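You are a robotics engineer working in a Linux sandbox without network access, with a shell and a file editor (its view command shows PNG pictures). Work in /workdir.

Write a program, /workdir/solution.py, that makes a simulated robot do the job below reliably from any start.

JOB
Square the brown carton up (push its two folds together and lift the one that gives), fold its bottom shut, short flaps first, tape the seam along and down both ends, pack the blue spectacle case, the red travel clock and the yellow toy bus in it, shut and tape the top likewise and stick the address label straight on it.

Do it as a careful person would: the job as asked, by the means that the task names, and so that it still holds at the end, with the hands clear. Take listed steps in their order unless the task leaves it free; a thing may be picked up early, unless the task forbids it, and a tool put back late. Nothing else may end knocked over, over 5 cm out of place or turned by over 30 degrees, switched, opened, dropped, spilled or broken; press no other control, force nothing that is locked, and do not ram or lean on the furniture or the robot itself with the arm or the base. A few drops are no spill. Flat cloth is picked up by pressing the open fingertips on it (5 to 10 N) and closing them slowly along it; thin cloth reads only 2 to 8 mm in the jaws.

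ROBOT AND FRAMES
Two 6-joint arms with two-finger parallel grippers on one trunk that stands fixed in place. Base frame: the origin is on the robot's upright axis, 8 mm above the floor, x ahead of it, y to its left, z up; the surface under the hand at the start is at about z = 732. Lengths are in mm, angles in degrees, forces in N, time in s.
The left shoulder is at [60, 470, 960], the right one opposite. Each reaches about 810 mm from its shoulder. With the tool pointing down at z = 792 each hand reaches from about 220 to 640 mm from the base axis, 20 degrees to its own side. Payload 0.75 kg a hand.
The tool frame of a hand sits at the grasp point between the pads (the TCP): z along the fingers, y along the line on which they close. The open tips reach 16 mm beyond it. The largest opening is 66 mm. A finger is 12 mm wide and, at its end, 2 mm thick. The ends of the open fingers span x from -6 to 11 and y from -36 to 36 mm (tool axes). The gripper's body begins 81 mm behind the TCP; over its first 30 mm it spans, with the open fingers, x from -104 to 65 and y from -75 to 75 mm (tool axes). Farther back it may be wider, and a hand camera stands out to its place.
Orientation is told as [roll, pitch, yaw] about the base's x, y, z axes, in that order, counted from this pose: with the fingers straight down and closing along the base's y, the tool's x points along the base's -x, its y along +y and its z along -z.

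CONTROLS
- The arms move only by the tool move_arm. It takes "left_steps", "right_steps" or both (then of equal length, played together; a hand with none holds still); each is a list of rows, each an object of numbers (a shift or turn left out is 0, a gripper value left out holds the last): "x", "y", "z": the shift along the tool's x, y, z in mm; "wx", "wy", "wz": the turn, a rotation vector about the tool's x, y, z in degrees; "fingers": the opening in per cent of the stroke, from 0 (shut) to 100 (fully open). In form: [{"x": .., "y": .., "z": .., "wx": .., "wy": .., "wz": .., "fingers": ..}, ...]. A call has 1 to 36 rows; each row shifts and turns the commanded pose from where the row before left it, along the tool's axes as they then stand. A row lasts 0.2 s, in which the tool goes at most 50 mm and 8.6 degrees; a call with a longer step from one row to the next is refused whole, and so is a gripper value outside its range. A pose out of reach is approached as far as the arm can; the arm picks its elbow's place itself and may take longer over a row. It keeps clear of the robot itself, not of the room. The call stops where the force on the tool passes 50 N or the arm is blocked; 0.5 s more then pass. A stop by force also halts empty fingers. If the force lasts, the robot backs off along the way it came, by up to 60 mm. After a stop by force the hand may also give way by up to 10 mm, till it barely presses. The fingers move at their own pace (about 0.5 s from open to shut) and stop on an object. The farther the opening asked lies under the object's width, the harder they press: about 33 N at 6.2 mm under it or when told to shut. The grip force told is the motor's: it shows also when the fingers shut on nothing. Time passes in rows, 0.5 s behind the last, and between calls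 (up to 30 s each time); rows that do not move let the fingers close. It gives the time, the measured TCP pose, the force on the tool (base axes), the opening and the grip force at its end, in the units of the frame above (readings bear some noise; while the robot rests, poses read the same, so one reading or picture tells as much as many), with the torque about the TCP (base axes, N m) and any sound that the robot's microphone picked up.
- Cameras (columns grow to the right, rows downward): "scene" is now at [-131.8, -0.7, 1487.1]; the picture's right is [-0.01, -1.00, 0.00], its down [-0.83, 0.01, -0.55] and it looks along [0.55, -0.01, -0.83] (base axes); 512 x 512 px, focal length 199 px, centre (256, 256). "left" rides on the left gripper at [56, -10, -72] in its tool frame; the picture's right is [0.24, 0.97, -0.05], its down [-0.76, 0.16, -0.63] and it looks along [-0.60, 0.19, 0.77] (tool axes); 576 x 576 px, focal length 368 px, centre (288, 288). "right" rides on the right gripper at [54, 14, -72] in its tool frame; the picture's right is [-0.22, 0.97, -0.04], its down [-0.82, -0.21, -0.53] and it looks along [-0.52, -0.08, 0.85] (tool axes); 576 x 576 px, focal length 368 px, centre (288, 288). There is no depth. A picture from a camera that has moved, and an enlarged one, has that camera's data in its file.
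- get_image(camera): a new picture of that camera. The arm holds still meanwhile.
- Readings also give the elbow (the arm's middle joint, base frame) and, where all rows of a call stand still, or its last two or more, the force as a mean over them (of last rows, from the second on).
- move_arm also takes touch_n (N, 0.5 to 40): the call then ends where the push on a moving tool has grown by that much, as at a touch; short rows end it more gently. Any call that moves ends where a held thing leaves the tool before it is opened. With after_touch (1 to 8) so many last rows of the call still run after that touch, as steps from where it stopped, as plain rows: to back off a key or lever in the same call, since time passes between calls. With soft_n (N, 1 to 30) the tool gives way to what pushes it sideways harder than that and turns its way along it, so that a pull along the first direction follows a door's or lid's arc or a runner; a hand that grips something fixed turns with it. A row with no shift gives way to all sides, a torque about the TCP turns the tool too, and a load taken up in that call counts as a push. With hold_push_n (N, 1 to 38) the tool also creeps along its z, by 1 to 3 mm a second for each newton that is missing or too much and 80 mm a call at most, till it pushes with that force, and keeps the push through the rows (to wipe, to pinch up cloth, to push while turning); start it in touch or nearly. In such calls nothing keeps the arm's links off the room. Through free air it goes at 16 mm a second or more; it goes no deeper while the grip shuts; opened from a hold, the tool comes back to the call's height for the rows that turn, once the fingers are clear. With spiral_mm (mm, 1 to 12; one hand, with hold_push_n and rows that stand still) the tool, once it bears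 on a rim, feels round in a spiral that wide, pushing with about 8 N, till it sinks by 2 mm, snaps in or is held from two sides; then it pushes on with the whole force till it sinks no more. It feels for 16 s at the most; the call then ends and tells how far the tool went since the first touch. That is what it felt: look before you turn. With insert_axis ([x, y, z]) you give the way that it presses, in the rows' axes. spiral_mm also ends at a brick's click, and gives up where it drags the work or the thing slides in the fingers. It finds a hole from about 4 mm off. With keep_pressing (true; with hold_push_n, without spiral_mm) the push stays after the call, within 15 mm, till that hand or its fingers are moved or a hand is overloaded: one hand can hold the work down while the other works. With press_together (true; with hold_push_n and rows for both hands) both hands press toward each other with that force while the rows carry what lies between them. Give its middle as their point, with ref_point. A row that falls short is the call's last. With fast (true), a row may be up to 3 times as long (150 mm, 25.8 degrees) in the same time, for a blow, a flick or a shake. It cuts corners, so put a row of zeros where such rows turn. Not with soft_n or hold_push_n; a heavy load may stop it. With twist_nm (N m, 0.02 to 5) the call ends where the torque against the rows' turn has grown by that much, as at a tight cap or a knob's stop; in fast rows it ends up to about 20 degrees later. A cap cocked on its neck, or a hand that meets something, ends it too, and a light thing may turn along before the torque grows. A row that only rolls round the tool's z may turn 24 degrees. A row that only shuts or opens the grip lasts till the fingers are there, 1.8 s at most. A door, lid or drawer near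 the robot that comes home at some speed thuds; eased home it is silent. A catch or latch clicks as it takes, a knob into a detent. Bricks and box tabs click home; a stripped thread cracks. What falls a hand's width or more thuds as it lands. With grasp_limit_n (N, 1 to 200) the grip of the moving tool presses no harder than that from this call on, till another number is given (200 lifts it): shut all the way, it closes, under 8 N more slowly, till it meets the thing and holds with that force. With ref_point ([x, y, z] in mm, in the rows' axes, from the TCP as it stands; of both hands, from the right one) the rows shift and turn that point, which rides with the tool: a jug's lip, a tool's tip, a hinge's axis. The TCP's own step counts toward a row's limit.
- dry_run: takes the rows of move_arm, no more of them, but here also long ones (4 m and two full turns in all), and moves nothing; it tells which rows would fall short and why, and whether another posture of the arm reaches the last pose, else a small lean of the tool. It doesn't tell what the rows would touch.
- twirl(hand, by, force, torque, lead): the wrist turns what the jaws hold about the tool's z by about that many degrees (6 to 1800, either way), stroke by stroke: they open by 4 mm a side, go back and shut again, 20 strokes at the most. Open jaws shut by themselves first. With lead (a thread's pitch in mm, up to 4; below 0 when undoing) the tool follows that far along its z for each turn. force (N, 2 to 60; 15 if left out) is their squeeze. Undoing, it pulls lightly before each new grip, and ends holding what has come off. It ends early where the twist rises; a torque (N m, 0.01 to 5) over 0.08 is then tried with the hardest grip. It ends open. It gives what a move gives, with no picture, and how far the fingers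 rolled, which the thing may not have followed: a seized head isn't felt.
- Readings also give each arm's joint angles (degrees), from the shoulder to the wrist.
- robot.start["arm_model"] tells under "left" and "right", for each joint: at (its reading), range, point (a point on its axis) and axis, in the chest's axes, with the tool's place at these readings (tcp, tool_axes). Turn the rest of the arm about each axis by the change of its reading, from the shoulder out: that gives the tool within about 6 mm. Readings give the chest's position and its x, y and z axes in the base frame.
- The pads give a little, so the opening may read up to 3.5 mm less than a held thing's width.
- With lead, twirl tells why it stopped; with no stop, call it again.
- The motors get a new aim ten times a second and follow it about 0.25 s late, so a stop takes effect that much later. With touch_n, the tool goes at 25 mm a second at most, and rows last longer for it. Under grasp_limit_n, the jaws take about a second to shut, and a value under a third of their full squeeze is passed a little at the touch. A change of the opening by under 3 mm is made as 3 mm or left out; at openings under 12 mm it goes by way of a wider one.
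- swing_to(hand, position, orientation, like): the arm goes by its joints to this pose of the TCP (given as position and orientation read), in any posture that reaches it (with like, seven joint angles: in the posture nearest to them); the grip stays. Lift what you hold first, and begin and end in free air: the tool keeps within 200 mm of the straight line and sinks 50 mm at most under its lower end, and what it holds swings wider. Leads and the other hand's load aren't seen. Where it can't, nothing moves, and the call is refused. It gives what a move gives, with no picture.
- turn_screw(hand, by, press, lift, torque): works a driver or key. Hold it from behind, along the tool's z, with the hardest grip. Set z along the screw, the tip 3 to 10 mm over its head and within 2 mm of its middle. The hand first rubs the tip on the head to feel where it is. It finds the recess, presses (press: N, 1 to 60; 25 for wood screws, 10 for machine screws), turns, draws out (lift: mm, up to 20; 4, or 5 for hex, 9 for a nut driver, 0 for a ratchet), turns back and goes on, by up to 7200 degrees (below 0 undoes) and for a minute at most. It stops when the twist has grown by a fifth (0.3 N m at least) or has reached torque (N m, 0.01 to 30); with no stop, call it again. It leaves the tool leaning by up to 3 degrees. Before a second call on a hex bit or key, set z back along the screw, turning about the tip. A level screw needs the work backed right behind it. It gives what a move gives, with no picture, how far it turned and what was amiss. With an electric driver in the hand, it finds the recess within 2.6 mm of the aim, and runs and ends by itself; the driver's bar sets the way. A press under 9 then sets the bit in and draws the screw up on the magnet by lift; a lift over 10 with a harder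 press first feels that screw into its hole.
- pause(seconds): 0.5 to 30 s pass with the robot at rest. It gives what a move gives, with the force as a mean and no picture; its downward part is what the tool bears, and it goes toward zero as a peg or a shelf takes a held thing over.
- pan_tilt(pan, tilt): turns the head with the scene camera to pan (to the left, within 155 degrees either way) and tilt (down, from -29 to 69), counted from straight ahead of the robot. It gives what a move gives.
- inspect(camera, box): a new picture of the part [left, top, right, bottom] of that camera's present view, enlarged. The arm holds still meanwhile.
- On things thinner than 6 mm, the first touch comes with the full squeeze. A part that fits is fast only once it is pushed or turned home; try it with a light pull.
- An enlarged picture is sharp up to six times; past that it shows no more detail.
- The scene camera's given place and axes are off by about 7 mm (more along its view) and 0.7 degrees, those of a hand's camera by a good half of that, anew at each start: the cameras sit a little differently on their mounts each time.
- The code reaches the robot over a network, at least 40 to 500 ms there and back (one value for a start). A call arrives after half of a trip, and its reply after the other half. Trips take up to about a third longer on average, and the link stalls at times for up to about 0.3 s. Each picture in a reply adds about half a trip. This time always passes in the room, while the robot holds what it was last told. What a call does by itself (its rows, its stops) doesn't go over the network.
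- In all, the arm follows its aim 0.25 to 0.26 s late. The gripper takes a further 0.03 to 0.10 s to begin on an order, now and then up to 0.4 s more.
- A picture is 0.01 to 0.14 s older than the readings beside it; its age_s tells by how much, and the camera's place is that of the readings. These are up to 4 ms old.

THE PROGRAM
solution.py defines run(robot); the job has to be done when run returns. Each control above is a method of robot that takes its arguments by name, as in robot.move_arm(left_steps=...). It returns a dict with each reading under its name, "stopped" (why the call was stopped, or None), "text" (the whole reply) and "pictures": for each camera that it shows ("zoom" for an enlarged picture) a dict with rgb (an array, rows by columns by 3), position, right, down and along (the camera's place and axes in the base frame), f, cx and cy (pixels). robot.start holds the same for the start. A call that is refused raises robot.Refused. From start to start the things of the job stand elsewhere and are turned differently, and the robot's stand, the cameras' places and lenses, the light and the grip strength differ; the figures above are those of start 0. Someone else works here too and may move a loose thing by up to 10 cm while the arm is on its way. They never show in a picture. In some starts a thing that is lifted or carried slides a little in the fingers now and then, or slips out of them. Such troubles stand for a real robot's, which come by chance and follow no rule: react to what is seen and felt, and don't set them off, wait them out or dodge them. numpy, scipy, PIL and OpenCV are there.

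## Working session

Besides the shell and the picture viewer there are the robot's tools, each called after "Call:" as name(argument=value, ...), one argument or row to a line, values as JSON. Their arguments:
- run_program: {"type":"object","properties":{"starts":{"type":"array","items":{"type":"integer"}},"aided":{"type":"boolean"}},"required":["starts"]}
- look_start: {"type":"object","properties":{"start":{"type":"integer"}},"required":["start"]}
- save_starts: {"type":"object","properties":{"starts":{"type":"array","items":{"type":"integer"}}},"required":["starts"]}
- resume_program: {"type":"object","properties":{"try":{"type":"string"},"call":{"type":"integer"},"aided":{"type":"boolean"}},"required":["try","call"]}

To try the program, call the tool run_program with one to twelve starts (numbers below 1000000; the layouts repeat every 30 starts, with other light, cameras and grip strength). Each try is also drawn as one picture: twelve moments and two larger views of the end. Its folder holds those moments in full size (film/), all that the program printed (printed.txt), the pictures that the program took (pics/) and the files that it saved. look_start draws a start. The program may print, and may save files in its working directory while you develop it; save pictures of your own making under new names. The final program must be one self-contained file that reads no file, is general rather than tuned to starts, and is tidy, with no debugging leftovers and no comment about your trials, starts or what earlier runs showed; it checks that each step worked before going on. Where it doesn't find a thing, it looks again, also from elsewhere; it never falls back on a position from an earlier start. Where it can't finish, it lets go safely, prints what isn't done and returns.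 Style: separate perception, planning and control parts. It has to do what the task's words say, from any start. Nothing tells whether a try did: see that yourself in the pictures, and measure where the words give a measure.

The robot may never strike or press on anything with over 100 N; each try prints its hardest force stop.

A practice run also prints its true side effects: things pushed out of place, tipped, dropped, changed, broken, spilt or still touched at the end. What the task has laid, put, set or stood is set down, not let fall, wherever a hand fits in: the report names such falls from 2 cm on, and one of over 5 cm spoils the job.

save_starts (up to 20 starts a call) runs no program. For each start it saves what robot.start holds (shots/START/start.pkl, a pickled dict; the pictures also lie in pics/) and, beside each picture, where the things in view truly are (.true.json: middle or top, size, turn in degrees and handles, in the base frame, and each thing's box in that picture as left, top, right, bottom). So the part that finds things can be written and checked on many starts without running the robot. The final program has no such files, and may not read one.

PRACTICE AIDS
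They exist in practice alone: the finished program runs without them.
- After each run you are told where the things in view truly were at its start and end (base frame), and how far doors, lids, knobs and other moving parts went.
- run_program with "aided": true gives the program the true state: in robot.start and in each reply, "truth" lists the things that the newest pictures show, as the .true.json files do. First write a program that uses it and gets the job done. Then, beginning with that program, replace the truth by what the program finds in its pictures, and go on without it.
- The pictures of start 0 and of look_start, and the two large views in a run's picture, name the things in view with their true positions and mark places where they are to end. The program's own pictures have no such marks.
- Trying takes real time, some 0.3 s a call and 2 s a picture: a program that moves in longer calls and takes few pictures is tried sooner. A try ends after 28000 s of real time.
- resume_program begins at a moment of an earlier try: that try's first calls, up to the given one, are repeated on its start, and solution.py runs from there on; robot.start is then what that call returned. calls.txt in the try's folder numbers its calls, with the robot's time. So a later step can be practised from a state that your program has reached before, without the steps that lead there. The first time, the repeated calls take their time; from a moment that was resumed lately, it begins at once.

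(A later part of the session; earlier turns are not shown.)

Call:
run_program(
  starts=[0,3,6,9,11,21,22,26],
  aided=true,
)

```text
start 0: the program ran to its end; ended at 1166 s after 476 calls; force stops 0; side effects: none; picture: runs/084_start0/film.png
truly, at the start (base frame, mm): brown carton middle [372.0, -144.0, 733.0], turned -93.0 degrees; blue spectacle case middle [333.0, 194.0, 751.0], turned -2.0 degrees; brown carton inside top [327.0, -141.0, 805.0], turned -93.0 degrees; red travel clock middle [341.0, 298.0, 744.0], turned -43.0 degrees; yellow toy bus middle [354.0, 102.0, 752.0], turned -39.0 degrees; address label middle [507.0, 48.0, 807.0], turned -120.0 degrees; brown carton left bottom flap middle [292.0, -104.0, 740.0], turned to 0.0 degrees (shut 90.0, open 0.0); brown carton front bottom flap middle [286.0, -139.0, 733.0], turned to 0.0 degrees (shut 90.0, open 0.0); label feeder middle [529.0, 35.0, 769.0], turned -120.0 degrees; brown carton left wall middle [374.0, -109.0, 740.0], turned to 2.0 degrees (shut 90.0, open 0.0); brown carton back bottom flap middle [277.0, -278.0, 742.0], turned to 0.0 degrees (shut 90.0, open 0.0); brown carton left top flap middle [456.0, -113.0, 740.0], turned to 0.0 degrees (shut 90.0, open 0.0); brown carton back wall middle [363.0, -283.0, 742.0], turned to 178.0 degrees (shut 90.0, open 0.0); brown carton front top flap middle [458.0, -149.0, 733.0], turned to 0.0 degrees (shut 90.0, open 0.0); brown carton back top flap middle [450.0, -288.0, 742.0], turned to 0.0 degrees (shut 90.0, open 0.0)
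truly, at the end (base frame, mm): brown carton middle [370.0, -114.0, 784.0], turned -22.0 degrees; blue spectacle case middle [369.0, -172.0, 758.0], turned -14.0 degrees; red travel clock middle [341.0, -195.0, 790.0], turned -105.0 degrees; yellow toy bus middle [342.0, -228.0, 757.0], turned -14.0 degrees; address label middle [507.0, 48.0, 807.0], turned -120.0 degrees; brown carton back top flap middle [313.0, -264.0, 867.0], turned to -27.1 degrees (shut 90.0, open 0.0); red tape gun middle [416.0, -509.0, 761.0], turned 17.0 degrees; brown carton back wall middle [319.0, -249.0, 784.0], turned to 91.2 degrees (shut 90.0, open 0.0)
truly, parts that move: brown carton left bottom flap turns from 90 (shut) to 0 (open) degrees: 0 at the start, 0 to 158.9 on the way, 89.7 at the end; brown carton front bottom flap turns from 90 (shut) to 0 (open) degrees: 0 at the start, 0 to 90.4 on the way, 90 at the end; brown carton left wall turns from 90 (shut) to 0 (open) degrees: 2 at the start, 2 to 135 on the way, 88.8 at the end; brown carton back bottom flap turns from 90 (shut) to 0 (open) degrees: 0 at the start, -15.8 to 90.3 on the way, 90 at the end; brown carton left top flap turns from 90 (shut) to 0 (open) degrees: 0 at the start, 0 to 137.5 on the way, 82.4 at the end; brown carton back wall turns from 90 (shut) to 0 (open) degrees: 178 at the start, 45 to 178 on the way, 91.2 at the end; brown carton front top flap turns from 90 (shut) to 0 (open) degrees: 0 at the start, -79.1 to 15.9 on the way, 0.8 at the end; brown carton back top flap turns from 90 (shut) to 0 (open) degrees: 0 at the start, -69.4 to 0.6 on the way, -27.1 at the end
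Once more, since the left hand has missed or lost what it was to hold.
Once more, since the long flaps jam.
Once more, since the long flaps jam.
FAILED shut_top #476 Cramped('there is no room for the hands')

start 3: the program ran to its end; ended at 1250 s after 496 calls; force stops 0; side effects: none; picture: runs/084_start3/film.png
truly, at the start (base frame, mm): blue spectacle case middle [415.0, 109.0, 754.0], turned -143.0 degrees; brown carton inside top [321.0, -287.0, 811.0], turned -88.0 degrees; red travel clock middle [542.0, 88.0, 750.0], turned -95.0 degrees; yellow toy bus middle [378.0, -53.0, 759.0], turned 178.0 degrees; address label middle [586.0, -107.0, 812.0], turned -79.0 degrees; brown carton back top flap middle [457.0, -422.0, 748.0], turned to 0.0 degrees (shut 90.0, open 0.0); brown carton back wall middle [370.0, -425.0, 748.0], turned to 178.0 degrees (shut 90.0, open 0.0); brown carton front top flap middle [452.0, -283.0, 739.0], turned to 0.0 degrees (shut 90.0, open 0.0); brown carton left top flap middle [447.0, -248.0, 745.0], turned to 0.0 degrees (shut 90.0, open 0.0); brown carton left wall middle [364.0, -251.0, 745.0], turned to 2.0 degrees (shut 90.0, open 0.0); brown carton back bottom flap middle [284.0, -429.0, 748.0], turned to 0.0 degrees (shut 90.0, open 0.0); brown carton front bottom flap middle [279.0, -289.0, 739.0], turned to 0.0 degrees (shut 90.0, open 0.0); brown carton left bottom flap middle [282.0, -253.0, 745.0], turned to 0.0 degrees (shut 90.0, open 0.0); parcel leaflet middle [726.0, -440.0, 870.0], turned -102.0 degrees; red tape gun middle [347.0, -689.0, 766.0], turned 48.0 degrees; label feeder middle [612.0, -102.0, 775.0], turned -79.0 degrees
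truly, at the end (base frame, mm): brown carton middle [407.0, -125.0, 790.0], turned -45.0 degrees; address label middle [365.0, -161.0, 844.0], turned -136.0 degrees; red tape gun middle [352.0, -688.0, 766.0], turned 44.0 degrees; brown carton back top flap middle [333.0, -204.0, 841.0], turned to 89.0 degrees (shut 90.0, open 0.0); brown carton right top flap middle [407.0, -228.0, 837.0], turned to 89.6 degrees (shut 90.0, open 0.0)
truly, parts that move: brown carton back top flap turns from 90 (shut) to 0 (open) degrees: 0 at the start, -68.6 to 89 on the way, 89 at the end; brown carton back wall turns from 90 (shut) to 0 (open) degrees: 178 at the start, 45 to 178 on the way, 91.9 at the end; brown carton front top flap turns from 90 (shut) to 0 (open) degrees: 0 at the start, -70.5 to 90.3 on the way, 89.6 at the end; brown carton left top flap turns from 90 (shut) to 0 (open) degrees: 0 at the start, 0 to 166 on the way, 90.1 at the end; brown carton left wall turns from 90 (shut) to 0 (open) degrees: 2 at the start, 2 to 135 on the way, 88.1 at the end; brown carton back bottom flap turns from 90 (shut) to 0 (open) degrees: 0 at the start, -17 to 90.4 on the way, 90 at the end; brown carton front bottom flap turns from 90 (shut) to 0 (open) degrees: 0 at the start, 0 to 90.3 on the way, 90 at the end; brown carton left bottom flap turns from 90 (shut) to 0 (open) degrees: 0 at the start, 0 to 157.4 on the way, 89.7 at the end

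start 6: the program ran to its end; ended at 566 s after 201 calls; force stops 0; side effects: none; picture: runs/084_start6/film.png
truly, at the start (base frame, mm): brown carton middle [453.0, -69.0, 736.0], turned -77.0 degrees; blue spectacle case middle [570.0, 219.0, 751.0], turned 59.0 degrees; brown carton inside top [409.0, -79.0, 807.0], turned -77.0 degrees; red travel clock middle [398.0, 332.0, 747.0], turned -32.0 degrees; yellow toy bus middle [454.0, 198.0, 753.0], turned -152.0 degrees; address label middle [596.0, 51.0, 809.0], turned -87.0 degrees; brown carton left bottom flap middle [364.0, -53.0, 742.0], turned to 0.0 degrees (shut 90.0, open 0.0); brown carton front bottom flap middle [368.0, -88.0, 736.0], turned to 0.0 degrees (shut 90.0, open 0.0); brown carton left wall middle [445.0, -35.0, 742.0], turned to 2.0 degrees (shut 90.0, open 0.0); brown carton back bottom flap middle [399.0, -225.0, 744.0], turned to 0.0 degrees (shut 90.0, open 0.0); brown carton back wall middle [483.0, -206.0, 744.0], turned to 178.0 degrees (shut 90.0, open 0.0); brown carton left top flap middle [525.0, -17.0, 742.0], turned to 0.0 degrees (shut 90.0, open 0.0); brown carton front top flap middle [537.0, -50.0, 736.0], turned to 0.0 degrees (shut 90.0, open 0.0); brown carton back top flap middle [568.0, -187.0, 744.0], turned to 0.0 degrees (shut 90.0, open 0.0); label feeder middle [622.0, 53.0, 771.0], turned -87.0 degrees
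truly, at the end (base frame, mm): brown carton middle [421.0, -97.0, 736.0], turned -43.0 degrees; blue spectacle case middle [570.0, 219.0, 751.0], turned 59.0 degrees; brown carton inside top [391.0, -130.0, 807.0], turned -43.0 degrees; red travel clock middle [398.0, 332.0, 747.0], turned -32.0 degrees; yellow toy bus middle [454.0, 198.0, 753.0], turned -152.0 degrees; address label middle [596.0, 51.0, 809.0], turned -87.0 degrees
truly, parts that move: brown carton left bottom flap turns from 90 (shut) to 0 (open) degrees: 0 at the start, 0 to 161.9 on the way, 89.9 at the end; brown carton front bottom flap turns from 90 (shut) to 0 (open) degrees: 0 at the start, -4.6 to 90.3 on the way, 90.2 at the end; brown carton left wall turns from 90 (shut) to 0 (open) degrees: 2 at the start, 2 to 135 on the way, 88.2 at the end; brown carton back bottom flap turns from 90 (shut) to 0 (open) degrees: 0 at the start, -13.2 to 90.4 on the way, 90.3 at the end; brown carton back wall turns from 90 (shut) to 0 (open) degrees: 178 at the start, 45 to 178 on the way, 91.8 at the end; brown carton left top flap turns from 90 (shut) to 0 (open) degrees: 0 at the start, -1 to 1.6 on the way, 1.5 at the end; brown carton front top flap turns from 90 (shut) to 0 (open) degrees: 0 at the start, -0.9 to 3.9 on the way, 1.2 at the end; brown carton back top flap turns from 90 (shut) to 0 (open) degrees: 0 at the start, -1.1 to 3.3 on the way, 0.2 at the end
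FAILED turn_over #201 Cramped('there is no room for the hands')

start 9: the program ran to its end; ended at 807 s after 333 calls; force stops 0; side effects: none; picture: runs/084_start9/film.png
truly, at the start (base frame, mm): blue spectacle case middle [614.0, 78.0, 766.0], turned -123.0 degrees; brown carton inside top [293.0, -297.0, 821.0], turned -81.0 degrees; red travel clock middle [352.0, -25.0, 761.0], turned -89.0 degrees; yellow toy bus middle [421.0, -69.0, 768.0], turned -115.0 degrees; address label middle [549.0, -136.0, 823.0], turned -74.0 degrees; brown carton back wall middle [360.0, -427.0, 758.0], turned to 178.0 degrees (shut 90.0, open 0.0); brown carton back top flap middle [445.0, -413.0, 758.0], turned to 0.0 degrees (shut 90.0, open 0.0); brown carton front top flap middle [423.0, -275.0, 749.0], turned to 0.0 degrees (shut 90.0, open 0.0); brown carton left wall middle [332.0, -255.0, 756.0], turned to 2.0 degrees (shut 90.0, open 0.0); brown carton left top flap middle [413.0, -241.0, 756.0], turned to 0.0 degrees (shut 90.0, open 0.0); brown carton back bottom flap middle [275.0, -442.0, 758.0], turned to 0.0 degrees (shut 90.0, open 0.0); brown carton front bottom flap middle [252.0, -303.0, 749.0], turned to 0.0 degrees (shut 90.0, open 0.0); brown carton left bottom flap middle [250.0, -268.0, 756.0], turned to 0.0 degrees (shut 90.0, open 0.0); label feeder middle [574.0, -129.0, 785.0], turned -74.0 degrees; parcel leaflet middle [696.0, -523.0, 880.0], turned -108.0 degrees; red tape gun middle [309.0, -702.0, 777.0], turned 48.0 degrees
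truly, at the end (base frame, mm): brown carton middle [291.0, -141.0, 869.0], turned -46.0 degrees; blue spectacle case middle [510.0, 171.0, 766.0], turned -123.0 degrees; brown carton inside top [342.0, -91.0, 914.0], turned -46.0 degrees; red travel clock middle [360.0, 173.0, 761.0], turned -113.0 degrees; yellow toy bus middle [408.0, 247.0, 768.0], turned 169.0 degrees; address label middle [549.0, -136.0, 823.0], turned -74.0 degrees; red tape gun middle [316.0, -720.0, 777.0], turned 42.0 degrees
truly, parts that move: brown carton back wall turns from 90 (shut) to 0 (open) degrees: 178 at the start, 45 to 178 on the way, 92.5 at the end; brown carton back top flap turns from 90 (shut) to 0 (open) degrees: 0 at the start, -0.8 to 1.2 on the way, -0.8 at the end; brown carton front top flap turns from 90 (shut) to 0 (open) degrees: 0 at the start, -0.6 to 1.5 on the way, 1.3 at the end; brown carton left wall turns from 90 (shut) to 0 (open) degrees: 2 at the start, 2 to 135 on the way, 87.5 at the end; brown carton left top flap turns from 90 (shut) to 0 (open) degrees: 0 at the start, 0 to 0 on the way, 0 at the end; brown carton back bottom flap turns from 90 (shut) to 0 (open) degrees: 0 at the start, -16.5 to 90.7 on the way, 49 at the end; brown carton front bottom flap turns from 90 (shut) to 0 (open) degrees: 0 at the start, 0 to 90.6 on the way, 45.8 at the end; brown carton left bottom flap turns from 90 (shut) to 0 (open) degrees: 0 at the start, 0 to 163.1 on the way, 91.5 at the end
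Once more, since a fold has slipped off the fingertips.
Once more, since the spectacle case had to be pulled nearer.
Once more, since the right hand has missed or lost what it was to hold.
Once more, since the right hand has missed or lost what it was to hold.
Once more, since the right hand has missed or lost what it was to hold.
Once more, since the right hand has missed or lost what it was to hold.
Once more, since the right hand has missed or lost what it was to hold.
Once more, since the right hand has missed or lost what it was to hold.
Once more, since the right hand has missed or lost what it was to hold.
Once more, since the right hand has missed or lost what it was to hold.
Once more, since the right hand has missed or lost what it was to hold.
Once more, since the right hand has missed or lost what it was to hold.
Once more, since the right hand has missed or lost what it was to hold.
FAILED tape_bottom #333 Trouble('the right hand has missed or lost what it was to hold')

start 11: the program ran to its end; ended at 719 s after 279 calls; force stops 0; side effects: none; picture: runs/084_start11/film.png
truly, at the start (base frame, mm): blue spectacle case middle [360.0, 38.0, 749.0], turned -116.0 degrees; brown carton inside top [264.0, -326.0, 804.0], turned -103.0 degrees; red travel clock middle [484.0, 68.0, 744.0], turned 122.0 degrees; yellow toy bus middle [398.0, -114.0, 750.0], turned 6.0 degrees; address label middle [559.0, -119.0, 806.0], turned -128.0 degrees; brown carton back top flap middle [360.0, -492.0, 741.0], turned to 0.0 degrees (shut 90.0, open 0.0); brown carton back wall middle [275.0, -473.0, 741.0], turned to 178.0 degrees (shut 90.0, open 0.0); brown carton front top flap middle [391.0, -356.0, 732.0], turned to 0.0 degrees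 (shut 90.0, open 0.0); brown carton left top flap middle [396.0, -321.0, 739.0], turned to 0.0 degrees (shut 90.0, open 0.0); brown carton left bottom flap middle [235.0, -283.0, 739.0], turned to 0.0 degrees (shut 90.0, open 0.0); brown carton left wall middle [315.0, -302.0, 739.0], turned to 2.0 degrees (shut 90.0, open 0.0); brown carton back bottom flap middle [191.0, -453.0, 741.0], turned to 0.0 degrees (shut 90.0, open 0.0); label feeder middle [579.0, -134.0, 768.0], turned -128.0 degrees; red tape gun middle [381.0, -772.0, 759.0], turned 2.0 degrees
truly, at the end (base frame, mm): brown carton middle [323.0, -162.0, 852.0], turned -47.0 degrees; blue spectacle case middle [436.0, 176.0, 749.0], turned 169.0 degrees; brown carton inside top [375.0, -113.0, 897.0], turned -47.0 degrees; red travel clock middle [484.0, 68.0, 744.0], turned 122.0 degrees; yellow toy bus middle [386.0, 98.0, 750.0], turned -19.0 degrees; address label middle [559.0, -119.0, 806.0], turned -128.0 degrees
truly, parts that move: brown carton back top flap turns from 90 (shut) to 0 (open) degrees: 0 at the start, -0.5 to 1.3 on the way, 0 at the end; brown carton back wall turns from 90 (shut) to 0 (open) degrees: 178 at the start, 45 to 178 on the way, 90.7 at the end; brown carton front top flap turns from 90 (shut) to 0 (open) degrees: 0 at the start, 0 to 2.3 on the way, 1.4 at the end; brown carton left top flap turns from 90 (shut) to 0 (open) degrees: 0 at the start, 0 to 0 on the way, 0 at the end; brown carton left bottom flap turns from 90 (shut) to 0 (open) degrees: 0 at the start, 0 to 163.7 on the way, 90 at the end; brown carton left wall turns from 90 (shut) to 0 (open) degrees: 2 at the start, 2 to 135 on the way, 89.3 at the end; brown carton back bottom flap turns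 from 90 (shut) to 0 (open) degrees: 0 at the start, -16.5 to 90.4 on the way, 90.3 at the end; brown carton front bottom flap turns from 90 (shut) to 0 (open) degrees: 0 at the start, 0 to 90.3 on the way, 90.2 at the end
Once more, since the toy bus had to be pulled nearer.
FAILED turn_over #279 Cramped('there is no room for the hands')

start 21: the program ran to its end; ended at 707 s after 267 calls; force stops 0; side effects: none; picture: runs/084_start21/film.png
truly, at the start (base frame, mm): brown carton middle [355.0, -214.0, 750.0], turned -102.0 degrees; blue spectacle case middle [334.0, 212.0, 767.0], turned 177.0 degrees; brown carton inside top [311.0, -204.0, 821.0], turned -102.0 degrees; red travel clock middle [407.0, 109.0, 762.0], turned 96.0 degrees; yellow toy bus middle [313.0, -32.0, 770.0], turned -117.0 degrees; address label middle [508.0, -74.0, 823.0], turned -108.0 degrees; label feeder middle [533.0, -81.0, 785.0], turned -108.0 degrees; brown carton back top flap middle [409.0, -369.0, 759.0], turned to 0.0 degrees (shut 90.0, open 0.0); brown carton back wall middle [325.0, -350.0, 759.0], turned to 178.0 degrees (shut 90.0, open 0.0); brown carton left bottom flap middle [282.0, -162.0, 756.0], turned to 0.0 degrees (shut 90.0, open 0.0); brown carton front top flap middle [439.0, -232.0, 750.0], turned to 0.0 degrees (shut 90.0, open 0.0); brown carton left top flap middle [443.0, -197.0, 756.0], turned to 0.0 degrees (shut 90.0, open 0.0); brown carton left wall middle [362.0, -179.0, 756.0], turned to 2.0 degrees (shut 90.0, open 0.0); brown carton back bottom flap middle [241.0, -332.0, 759.0], turned to 0.0 degrees (shut 90.0, open 0.0); brown carton front bottom flap middle [270.0, -195.0, 750.0], turned to 0.0 degrees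 (shut 90.0, open 0.0); parcel leaflet middle [585.0, -498.0, 881.0], turned -103.0 degrees
truly, at the end (base frame, mm): brown carton middle [376.0, -114.0, 779.0], turned -51.0 degrees; blue spectacle case middle [334.0, 212.0, 767.0], turned 177.0 degrees; red travel clock middle [407.0, 109.0, 762.0], turned 96.0 degrees; yellow toy bus middle [453.0, 227.0, 770.0], turned -97.0 degrees; address label middle [508.0, -73.0, 823.0], turned -108.0 degrees; red tape gun middle [258.0, -588.0, 777.0], turned 9.0 degrees; brown carton back wall middle [314.0, -170.0, 896.0], turned to 92.2 degrees (shut 90.0, open 0.0); parcel leaflet middle [585.0, -498.0, 881.0], turned -103.0 degrees; brown carton back bottom flap middle [298.0, -183.0, 837.0], turned to 90.3 degrees (shut 90.0, open 0.0)
truly, parts that move: brown carton back top flap turns from 90 (shut) to 0 (open) degrees: 0 at the start, -0.6 to 1.6 on the way, 0.3 at the end; brown carton back wall turns from 90 (shut) to 0 (open) degrees: 178 at the start, 45 to 178 on the way, 92.2 at the end; brown carton left bottom flap turns from 90 (shut) to 0 (open) degrees: 0 at the start, 0 to 161 on the way, 89.9 at the end; brown carton front top flap turns from 90 (shut) to 0 (open) degrees: 0 at the start, -0.1 to 2.4 on the way, 1.4 at the end; brown carton left top flap turns from 90 (shut) to 0 (open) degrees: 0 at the start, 0 to 0 on the way, 0 at the end; brown carton left wall turns from 90 (shut) to 0 (open) degrees: 2 at the start, 2 to 135 on the way, 87.8 at the end; brown carton back bottom flap turns from 90 (shut) to 0 (open) degrees: 0 at the start, -16.2 to 90.4 on the way, 90.3 at the end; brown carton front bottom flap turns from 90 (shut) to 0 (open) degrees: 0 at the start, 0 to 90.3 on the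 way, 90.2 at the end
Once more, since the tape gun had to be laid ready.
Once more, since the tape gun was not at its place.
FAILED turn_over #267 Cramped('there is no room for the hands')

start 22: the program ran to its end; ended at 1024 s after 462 calls; force stops 0; side effects: wj spectacles is still touched; picture: runs/084_start22/film.png
truly, at the start (base frame, mm): brown carton middle [442.0, -37.0, 741.0], turned -98.0 degrees; blue spectacle case middle [206.0, 353.0, 757.0], turned 89.0 degrees; brown carton inside top [398.0, -31.0, 813.0], turned -98.0 degrees; red travel clock middle [299.0, 363.0, 752.0], turned 169.0 degrees; yellow toy bus middle [257.0, 120.0, 760.0], turned 8.0 degrees; address label middle [486.0, 161.0, 815.0], turned -65.0 degrees; red tape gun middle [445.0, -460.0, 768.0], turned 57.0 degrees; label feeder middle [510.0, 172.0, 777.0], turned -65.0 degrees; brown carton left bottom flap middle [366.0, 9.0, 747.0], turned to 0.0 degrees (shut 90.0, open 0.0); brown carton right wall middle [418.0, -210.0, 744.0], turned to 2.0 degrees (shut 90.0, open 0.0); brown carton left wall middle [447.0, -2.0, 747.0], turned to 2.0 degrees (shut 90.0, open 0.0); brown carton right top flap middle [500.0, -222.0, 744.0], turned to -0.0 degrees (shut 90.0, open 0.0); brown carton front bottom flap middle [357.0, -25.0, 741.0], turned to 0.0 degrees (shut 90.0, open 0.0); brown carton back wall middle [423.0, -175.0, 750.0], turned to 178.0 degrees (shut 90.0, open 0.0); brown carton back top flap middle [508.0, -187.0, 750.0], turned to 0.0 degrees (shut 90.0, open 0.0); brown carton back bottom flap middle [337.0, -163.0, 750.0], turned to 0.0 degrees (shut 90.0, open 0.0)
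truly, at the end (base frame, mm): blue spectacle case middle [248.0, 438.0, 1027.0], turned -178.0 degrees; brown carton inside top [272.0, 452.0, 861.0], turned -96.0 degrees; red travel clock middle [361.0, 323.0, 752.0], turned 169.0 degrees; yellow toy bus middle [257.0, 120.0, 760.0], turned 8.0 degrees; address label middle [486.0, 161.0, 815.0], turned -65.0 degrees; brown carton left wall middle [319.0, 471.0, 963.0], turned to 88.0 degrees (shut 90.0, open 0.0); brown carton left bottom flap middle [272.0, 469.0, 928.0], turned to 89.7 degrees (shut 90.0, open 0.0); brown carton left top flap middle [401.0, 462.0, 963.0], turned to -1.0 degrees (shut 90.0, open 0.0); brown carton back bottom flap middle [262.0, 417.0, 864.0], turned to 90.0 degrees (shut 90.0, open 0.0); brown carton back wall middle [309.0, 377.0, 873.0], turned to 92.0 degrees (shut 90.0, open 0.0); brown carton front bottom flap middle [270.0, 488.0, 852.0], turned to 90.0 degrees (shut 90.0, open 0.0); brown carton back top flap middle [387.0, 349.0, 877.0], turned to -33.9 degrees (shut 90.0, open 0.0); red tape gun middle [448.0, -454.0, 768.0], turned 55.0 degrees
truly, parts that move: brown carton left bottom flap turns from 90 (shut) to 0 (open) degrees: 0 at the start, 0 to 158.8 on the way, 89.7 at the end; brown carton right wall turns from 90 (shut) to 0 (open) degrees: 2 at the start, 2 to 135 on the way, 88 at the end; brown carton left wall turns from 90 (shut) to 0 (open) degrees: 2 at the start, 2 to 135 on the way, 88 at the end; brown carton right top flap turns from 90 (shut) to 0 (open) degrees: -0 at the start, -0.1 to -0 on the way, -0.1 at the end; brown carton front bottom flap turns from 90 (shut) to 0 (open) degrees: 0 at the start, 0 to 90.4 on the way, 90 at the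 end; brown carton back wall turns from 90 (shut) to 0 (open) degrees: 178 at the start, 45 to 178 on the way, 92 at the end; brown carton back top flap turns from 90 (shut) to 0 (open) degrees: 0 at the start, -71.1 to 2.2 on the way, -33.9 at the end; brown carton back bottom flap turns from 90 (shut) to 0 (open) degrees: 0 at the start, -23.6 to 90.4 on the way, 90 at the end
Once more, since the spectacle case had to be pulled nearer.
Once more, since the spectacle case had to be pulled nearer.
Once more, since the spectacle case had to be pulled nearer.
Once more, since the spectacle case had to be pulled nearer.
Once more, since the spectacle case had to be pulled nearer.
Once more, since the spectacle case had to be pulled nearer.
Once more, since the spectacle case had to be pulled nearer.
Once more, since the spectacle case had to be pulled nearer.
Once more, since the spectacle case had to be laid ready.
Once more, since the spectacle case is not in the carton.
FAILED pack #462 Trouble('the carton is not to be seen in the shape that it should have')

start 26: the program ran to its end; ended at 1112 s after 460 calls; force stops 0; side effects: none; picture: runs/084_start26/film.png
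truly, at the start (base frame, mm): brown carton middle [265.0, -127.0, 733.0], turned -81.0 degrees; blue spectacle case middle [282.0, 84.0, 749.0], turned -99.0 degrees; brown carton inside top [221.0, -133.0, 804.0], turned -81.0 degrees; red travel clock middle [422.0, 226.0, 744.0], turned -112.0 degrees; yellow toy bus middle [293.0, 232.0, 752.0], turned -72.0 degrees; address label middle [414.0, 60.0, 806.0], turned -98.0 degrees; label feeder middle [440.0, 56.0, 768.0], turned -98.0 degrees; brown carton front top flap middle [350.0, -114.0, 733.0], turned to 0.0 degrees (shut 90.0, open 0.0); brown carton left top flap middle [341.0, -80.0, 739.0], turned to 0.0 degrees (shut 90.0, open 0.0); brown carton left wall middle [260.0, -92.0, 739.0], turned to 2.0 degrees (shut 90.0, open 0.0); brown carton back top flap middle [372.0, -252.0, 741.0], turned to 0.0 degrees (shut 90.0, open 0.0); brown carton back wall middle [286.0, -265.0, 741.0], turned to 178.0 degrees (shut 90.0, open 0.0); brown carton back bottom flap middle [201.0, -278.0, 741.0], turned to 0.0 degrees (shut 90.0, open 0.0); red tape gun middle [417.0, -477.0, 760.0], turned 50.0 degrees; parcel leaflet middle [699.0, -172.0, 863.0], turned -83.0 degrees
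truly, at the end (base frame, mm): brown carton middle [379.0, -119.0, 783.0], turned -55.0 degrees; blue spectacle case middle [248.0, 330.0, 749.0], turned -77.0 degrees; brown carton inside top [320.0, -159.0, 739.0], turned -55.0 degrees; red travel clock middle [422.0, 226.0, 744.0], turned -112.0 degrees; yellow toy bus middle [343.0, 297.0, 752.0], turned -71.0 degrees; address label middle [414.0, 60.0, 806.0], turned -98.0 degrees; brown carton right top flap middle [383.0, -250.0, 866.0], turned to 0.0 degrees (shut 90.0, open 0.0); brown carton back top flap middle [248.0, -217.0, 864.0], turned to -33.5 degrees (shut 90.0, open 0.0); red tape gun middle [428.0, -477.0, 760.0], turned 45.0 degrees
truly, parts that move: brown carton front top flap turns from 90 (shut) to 0 (open) degrees: 0 at the start, -90 to 4.4 on the way, -45.7 at the end; brown carton left top flap turns from 90 (shut) to 0 (open) degrees: 0 at the start, 0 to 1.8 on the way, 1.5 at the end; brown carton left wall turns from 90 (shut) to 0 (open) degrees: 2 at the start, 2 to 135 on the way, 87.4 at the end; brown carton back top flap turns from 90 (shut) to 0 (open) degrees: 0 at the start, -68.6 to 1.2 on the way, -33.5 at the end; brown carton back wall turns from 90 (shut) to 0 (open) degrees: 178 at the start, 45 to 178 on the way, 92.6 at the end; brown carton back bottom flap turns from 90 (shut) to 0 (open) degrees: 0 at the start, -15.2 to 90.4 on the way, 90.2 at the end; brown carton left bottom flap turns from 90 (shut) to 0 (open) degrees: 0 at the start, 0 to 159.3 on the way, 89.9 at the end; brown carton front bottom flap turns from 90 (shut) to 0 (open) degrees: 0 at the start, -2.8 to 90.3 on the way, 90.1 at the end
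Once more, since the spectacle case had to be laid ready.
Once more, since the spectacle case had to be laid ready.
Once more, since the spectacle case had to be laid ready.
Once more, since the spectacle case had to be laid ready.
Once more, since the spectacle case had to be laid ready.
Once more, since the spectacle case had to be laid ready.
Once more, since the spectacle case had to be laid ready.
Once more, since the spectacle case had to be laid ready.
Once more, since the spectacle case had to be laid ready.
Once more, since the spectacle case had to be laid ready.
Once more, since the spectacle case had to be laid ready.
FAILED pack #460 Trouble('the spectacle case had to be laid ready')
```

```bash
cd /workdir && for s in 6 11 21; do echo "--- $s"; bash dev/s.sh "084_start$s" tape_bottom | cut -c1-200 | tail -12; grep -A24 Traceback runs/084_start$s/log.txt | grep "File" | sed 's/.*in //' | tr '\n' ' '; done; cat dev/cp.py
```

```text
--- 6
#193 squeeze L [351,-13,799] sf[-6,0,-1] F[-9,13,4] w66 R [513,-173,806] sf[-7,5,-7] F[7,-7,5] w0
#194 squeeze L [353,-12,794] sf[-8,-1,-1] F[-9,13,3] w66 R [513,-173,801] sf[-8,5,-7] F[7,-8,4] w0
#195 squeeze L [350,-15,790] sf[-5,2,-2] F[-9,8,2] w66 R [512,-174,792] sf[-6,6,-3] F[6,-8,0] w0
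#196 squeeze L [349,-15,794] sf[-5,2,-2] F[1,-2,-1] w66 R [513,-174,795] sf[-7,6,-4] F[4,0,-2] w0
#197 squeeze L [332,-1,857] sf[0,1,1] F[0,0,-1] w66 R [519,-181,859] sf[0,0,-1] F[3,1,-2] w0
#200 t=556 view  [421,-97,736] -43 0
  carton q=0.29 len=2802 [426,-104,734] yaw 136 corner 90 [-19,1,0,12]
#201 t=556 view  [421,-97,736] -43 0
  carton q=0.30 len=2755 [426,-104,734] yaw 136 corner 90 [0,0,0,0]
<run_path>.Cramped: there is no room for the hands

PRINT FAILED turn_over #201 Cramped('there is no room for the hands')
run attempts turn_over attempts stand_up carry_by_flap clear_site needed --- 11
## 084_start11
== tape_bottom done #277 t=712
#279 t=718 view  [323,-162,852] -47 90
  carton q=0.34 len=1312 [319,-159,851] yaw -46.8 corner 87.5 [90,90,90,90]
<run_path>.Cramped: there is no room for the hands

PRINT FAILED turn_over #279 Cramped('there is no room for the hands')
run attempts turn_over bring_to_site clear_site needed --- 21
#259 squeeze L [277,-48,805] sf[0,3,-2] F[-6,7,1] w64 R [423,-216,806] sf[1,1,-3] F[6,-6,4] w0
#260 squeeze L [279,-46,807] sf[-2,1,0] F[0,-2,-1] w64 R [425,-215,809] sf[-1,0,-3] F[2,0,-2] w0
#261 squeeze L [265,-34,875] sf[-1,2,-2] F[0,-1,-1] w64 R [436,-227,875] sf[0,-1,-2] F[2,0,-1] w0
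#264 t=657 view [376,-114,779] -51 35
#265 t=657 view [376,-114,779] -51 35
  carton q=0.23 len=2598 [688,-210,749] yaw 71.8 corner 87.1 [-19,14,-27,-1]
#266 t=657 view [376,-114,779] -51 35
#267 t=657 view [376,-114,779] -51 35
  carton q=0.19 len=2242 [928,-409,749] yaw 78 corner 93.6 [0,0,0,0]
<run_path>.Cramped: there is no room for the hands

PRINT FAILED turn_over #267 Cramped('there is no room for the hands')
run attempts turn_over attempts stand_up carry_by_flap clear_site needed import sys; sys.path.insert(0,'/workdir/dev')
import lib
from lib import *
class _U(pickle.Unpickler):
    def persistent_load(s,k): return None if k=='robot' else getattr(lib,k)
def load_job(run,name):
    n,d=_U(open(glob.glob(f'/workdir/runs/{run}/cp_{name}.pkl')[0],'rb')).load(); j=Job.__new__(Job); j.__dict__.update(d); return j
```

```bash
cd /workdir && for s in 6 21; do echo "--- $s"; bash dev/s.sh "084_start$s" tape_bottom | cut -c1-200 | head -14; done; ls runs/084_start6/ | grep -v "^cp_\|^p[0-9]"; ls runs/084_start6/film; tail -3 runs/084_start6/calls.txt | cut -c1-200; python3 dev/mont.py 3 520 runs/084_start6/p200_*.png runs/084_start21/p264_*.png runs/084_start11/p279_*.png
```

```text
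--- 6
## 084_start6
== tape_bottom done #177 t=471
#178 t=471 view  [386,-171,855] -36 90
  carton q=0.46 len=1280 [386,-173,853] yaw -36.4 corner 87.5 [90,90,90,90]
site [425,-90,-44]
#182 t=504 view [386,-171,855] -36 90
  carton q=0.47 len=962 [384,-172,853] yaw -36.7 corner 87.5 [90,90,90,90]
#183 squeeze L [330,-37,840] sf[-1,2,1] F[0,-1,0] w0 R [530,-196,841] sf[2,-3,0] F[-2,0,1] w0
#184 squeeze L [342,-46,837] sf[1,-1,3] F[-3,3,1] w0 R [519,-189,842] sf[-1,1,-1] F[5,-1,-1] w0
#185 squeeze L [343,-49,840] sf[0,3,0] F[-10,10,2] w0 R [519,-191,843] sf[-2,3,-3] F[11,-8,-1] w0
#186 squeeze L [344,-50,858] sf[0,4,-2] F[-9,7,-2] w30 R [521,-191,858] sf[-3,3,-2] F[12,-6,-1] w0
#189 squeeze L [345,-14,817] sf[-1,2,2] F[-7,8,2] w66 R [508,-173,820] sf[-3,5,-2] F[4,-7,2] w0
#190 squeeze L [347,-13,812] sf[-2,0,1] F[-6,9,2] w66 R [510,-172,819] sf[-4,4,-6] F[4,-6,4] w0
#191 squeeze L [349,-12,808] sf[-4,0,1] F[-9,12,3] w66 R [511,-171,815] sf[-5,3,-6] F[5,-7,5] w0
--- 21
## 084_start21
== tape_bottom done #240 t=570
#242 t=576 view [301,-173,869] -42 90
  carton q=0.40 len=1295 [297,-172,868] yaw -42.1 corner 86.9 [90,90,90,90]
site [350,-130,-49]
#246 t=610 view [301,-173,869] -42 90
  carton q=0.38 len=1022 [298,-172,868] yaw -42.3 corner 86.9 [90,90,90,90]
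#247 squeeze L [256,-32,857] sf[1,3,-1] F[0,1,1] w0 R [437,-212,855] sf[3,-2,0] F[-1,-1,1] w0
#248 squeeze L [268,-45,855] sf[1,3,1] F[-2,3,0] w0 R [428,-200,857] sf[-1,-1,-1] F[2,0,-1] w0
#249 squeeze L [269,-47,857] sf[0,5,-2] F[-9,11,1] w0 R [429,-201,858] sf[-1,0,-2] F[10,-8,0] w0
#250 squeeze L [269,-48,874] sf[0,6,-3] F[-8,8,-2] w30 R [429,-202,871] sf[-1,1,-1] F[9,-7,-2] w0
#253 squeeze L [276,-49,834] sf[1,4,-1] F[-7,6,2] w64 R [421,-216,834] sf[3,2,0] F[2,-10,4] w0
#254 squeeze L [276,-49,830] sf[1,4,-2] F[-5,5,2] w64 R [422,-216,830] sf[2,1,-2] F[3,-5,3] w0
#255 squeeze L [277,-48,824] sf[0,3,0] F[-6,7,0] w64 R [422,-216,825] sf[1,1,-2] F[4,-6,3] w0
calls.txt
film
film.png
log.txt
pics
printed.txt
solution.py
00_0s.png
01_25s.png
02_49s.png
03_74s.png
04_100s.png
05_133s.png
06_171s.png
07_238s.png
08_308s.png
09_384s.png
10_477s.png
11_566s.png
199 555.6 s move_arm
200 555.9 s inspect
201 565.9 s inspect
```

View /workdir/tmp/m.png

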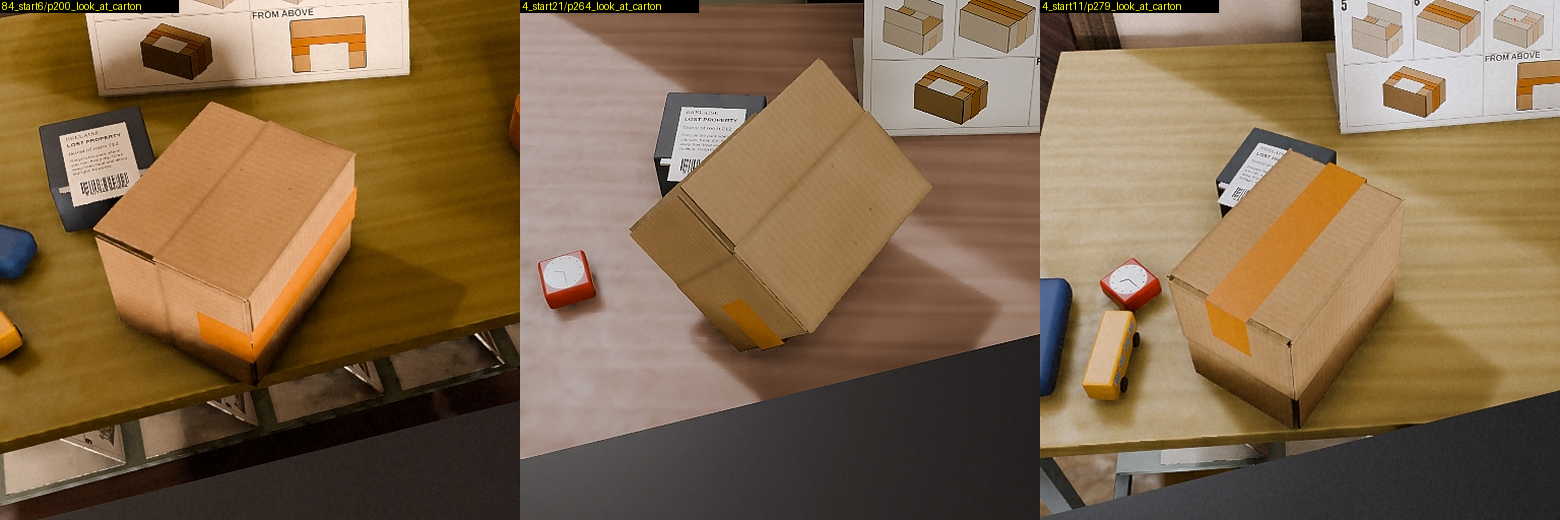

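```bash
cd /workdir && cat > tmp/x_flip.py <<'EOF'
_sq=Folding.squeeze
def _sq2(s,holds,*a,**k):
    if len(holds)<4: return _sq(s,holds,*a,**k)
    for i in range(0,len(holds),2):
        _sq(s,holds[i:i+2],*a,**k); h=holds[i:i+2][-1]; log('hold',f0(h.frame.p),round(h.frame.yaw),round(h.roll),round(h.lean)); s.rig.view(h.frame.p,260)
Folding.squeeze=_sq2
EOF
python3 build.py turn_over 084_start6 tape_bottom tmp/x_flip.py
```

```text
/workdir/runs/084_start6 ['#177']
```

Call:
resume_program(
  try="084_start6",
  call=177,
  aided=true,
)

```text
start 6: the program ran to its end; ended at 578 s after 47 calls; force stops 0; side effects: none; picture: runs/085_start6/film.png
truly, at the start (base frame, mm): brown carton middle [453.0, -69.0, 736.0], turned -77.0 degrees; blue spectacle case middle [570.0, 219.0, 751.0], turned 59.0 degrees; brown carton inside top [409.0, -79.0, 807.0], turned -77.0 degrees; red travel clock middle [398.0, 332.0, 747.0], turned -32.0 degrees; yellow toy bus middle [454.0, 198.0, 753.0], turned -152.0 degrees; address label middle [596.0, 51.0, 809.0], turned -87.0 degrees; brown carton left bottom flap middle [364.0, -53.0, 742.0], turned to 0.0 degrees (shut 90.0, open 0.0); brown carton front bottom flap middle [368.0, -88.0, 736.0], turned to 0.0 degrees (shut 90.0, open 0.0); brown carton left wall middle [445.0, -35.0, 742.0], turned to 2.0 degrees (shut 90.0, open 0.0); brown carton back bottom flap middle [399.0, -225.0, 744.0], turned to 0.0 degrees (shut 90.0, open 0.0); brown carton back wall middle [483.0, -206.0, 744.0], turned to 178.0 degrees (shut 90.0, open 0.0); brown carton left top flap middle [525.0, -17.0, 742.0], turned to 0.0 degrees (shut 90.0, open 0.0); brown carton front top flap middle [537.0, -50.0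, 736.0], turned to 0.0 degrees (shut 90.0, open 0.0); brown carton back top flap middle [568.0, -187.0, 744.0], turned to 0.0 degrees (shut 90.0, open 0.0); label feeder middle [622.0, 53.0, 771.0], turned -87.0 degrees
truly, at the end (base frame, mm): brown carton middle [414.0, -104.0, 736.0], turned -43.0 degrees; blue spectacle case middle [570.0, 219.0, 751.0], turned 59.0 degrees; brown carton inside top [384.0, -136.0, 807.0], turned -43.0 degrees; red travel clock middle [398.0, 332.0, 747.0], turned -32.0 degrees; yellow toy bus middle [454.0, 198.0, 753.0], turned -152.0 degrees; address label middle [596.0, 51.0, 809.0], turned -87.0 degrees
truly, parts that move: brown carton left bottom flap turns from 90 (shut) to 0 (open) degrees: 0 at the start, 0 to 161.9 on the way, 89.9 at the end; brown carton front bottom flap turns from 90 (shut) to 0 (open) degrees: 0 at the start, -4.6 to 90.3 on the way, 90.1 at the end; brown carton left wall turns from 90 (shut) to 0 (open) degrees: 2 at the start, 2 to 135 on the way, 88.2 at the end; brown carton back bottom flap turns from 90 (shut) to 0 (open) degrees: 0 at the start, -13.2 to 90.4 on the way, 90.2 at the end; brown carton back wall turns from 90 (shut) to 0 (open) degrees: 178 at the start, 45 to 178 on the way, 91.8 at the end; brown carton left top flap turns from 90 (shut) to 0 (open) degrees: 0 at the start, -1 to 1.5 on the way, 1.5 at the end; brown carton front top flap turns from 90 (shut) to 0 (open) degrees: 0 at the start, -0.9 to 3.9 on the way, 1.3 at the end; brown carton back top flap turns from 90 (shut) to 0 (open) degrees: 0 at the start, -1.1 to 3.3 on the way, 0.1 at the end
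FAILED turn_over #224 Cramped('there is no room for the hands')
```

```bash
cd /workdir && bash dev/s.sh 085_start6 | cut -c1-170 | sed -n 9,46p; ls runs/085_start6/p*sq2*.png | wc -l; python3 dev/mont.py 6 270 runs/085_start6/p*sq2*.png
```

```text
#185 squeeze L [342,-51,840] sf[1,4,0] F[-9,8,0] w0 R [520,-191,844] sf[-2,3,-3] F[12,-8,0] w0
#186 squeeze L [343,-51,858] sf[0,4,-2] F[-10,8,-1] w30 R [519,-192,857] sf[-2,4,-1] F[10,-7,0] w0
#187 squeeze L [343,-51,940] sf[0,4,-5] F[-7,6,-2] w30 R [519,-193,935] sf[-1,5,0] F[8,-5,-2] w0
hold [431,-117,935] -39 180 42
#188 t=512 view sq2<carry [448,-95,991] -40 160
#189 squeeze L [304,-60,983] sf[2,4,0] F[-8,4,1] w30 R [498,-176,981] sf[-2,4,1] F[5,-6,0] w0
hold [400,-114,982] -31 180 66
#190 t=515 view sq2<carry [414,-90,1038] -32 160
#191 squeeze L [269,-67,981] sf[2,1,1] F[-7,6,0] w32 R [474,-158,982] sf[-1,2,0] F[5,-6,1] w0
hold [370,-110,982] -24 169 90
#192 t=519 view sq2<carry [383,-75,1031] -24 149
#193 squeeze L [269,-68,981] sf[2,2,1] F[-9,8,1] w38 R [474,-158,983] sf[-1,2,0] F[6,-6,0] w0
hold [370,-110,982] -24 146 90
#194 t=521 view sq2<carry [390,-60,1012] -25 126
#195 squeeze L [269,-67,979] sf[2,1,3] F[-8,8,-1] w41 R [474,-158,983] sf[-1,2,0] F[6,-5,0] w0
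hold [370,-110,982] -24 124 90
#196 t=524 view sq2<carry [393,-54,988] -25 105
#197 squeeze L [268,-68,980] sf[3,2,3] F[-8,5,-2] w44 R [474,-158,983] sf[-1,2,0] F[5,-5,0] w0
hold [370,-110,982] -24 101 90
#198 t=526 view sq2<carry [391,-57,963] -25 82
#199 squeeze L [268,-69,978] sf[3,3,4] F[-9,2,-4] w51 R [474,-157,983] sf[-1,2,0] F[5,-4,0] w0
hold [370,-110,982] -24 79 90
#200 t=529 view sq2<carry [386,-68,940] -25 59
#201 squeeze L [267,-70,981] sf[4,4,1] F[-9,1,-3] w54 R [473,-157,983] sf[-1,2,0] F[6,-5,1] w0
hold [370,-110,982] -24 56 90
#202 t=532 view sq2<carry [377,-87,926] -24 37
#203 squeeze L [266,-70,982] sf[5,4,0] F[-9,0,-2] w60 R [473,-156,983] sf[0,1,0] F[5,-5,0] w0
hold [370,-110,982] -24 34 90
#204 t=534 view sq2<carry [365,-110,920] -23 14
#205 squeeze L [266,-69,983] sf[5,3,0] F[-8,0,-2] w63 R [472,-156,983] sf[0,0,0] F[4,-4,0] w0
hold [370,-110,982] -24 11 90
#206 t=537 view sq2<carry [355,-132,925] -23 8
#207 squeeze L [302,-43,986] sf[5,5,-4] F[-7,3,-1] w66 R [491,-165,983] sf[-1,2,-1] F[12,-4,0] w0
hold [398,-100,982] -34 0 72
#208 t=540 view sq2<carry [373,-129,931] -33 19
#209 squeeze L [344,-16,929] sf[1,3,-1] F[-6,5,2] w66 R [508,-171,929] sf[-2,3,-1] F[7,-6,0] w0
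hold [425,-90,928] -44 0 55
#210 t=543 view sq2<carry [421,-97,861] -44 8
13
```

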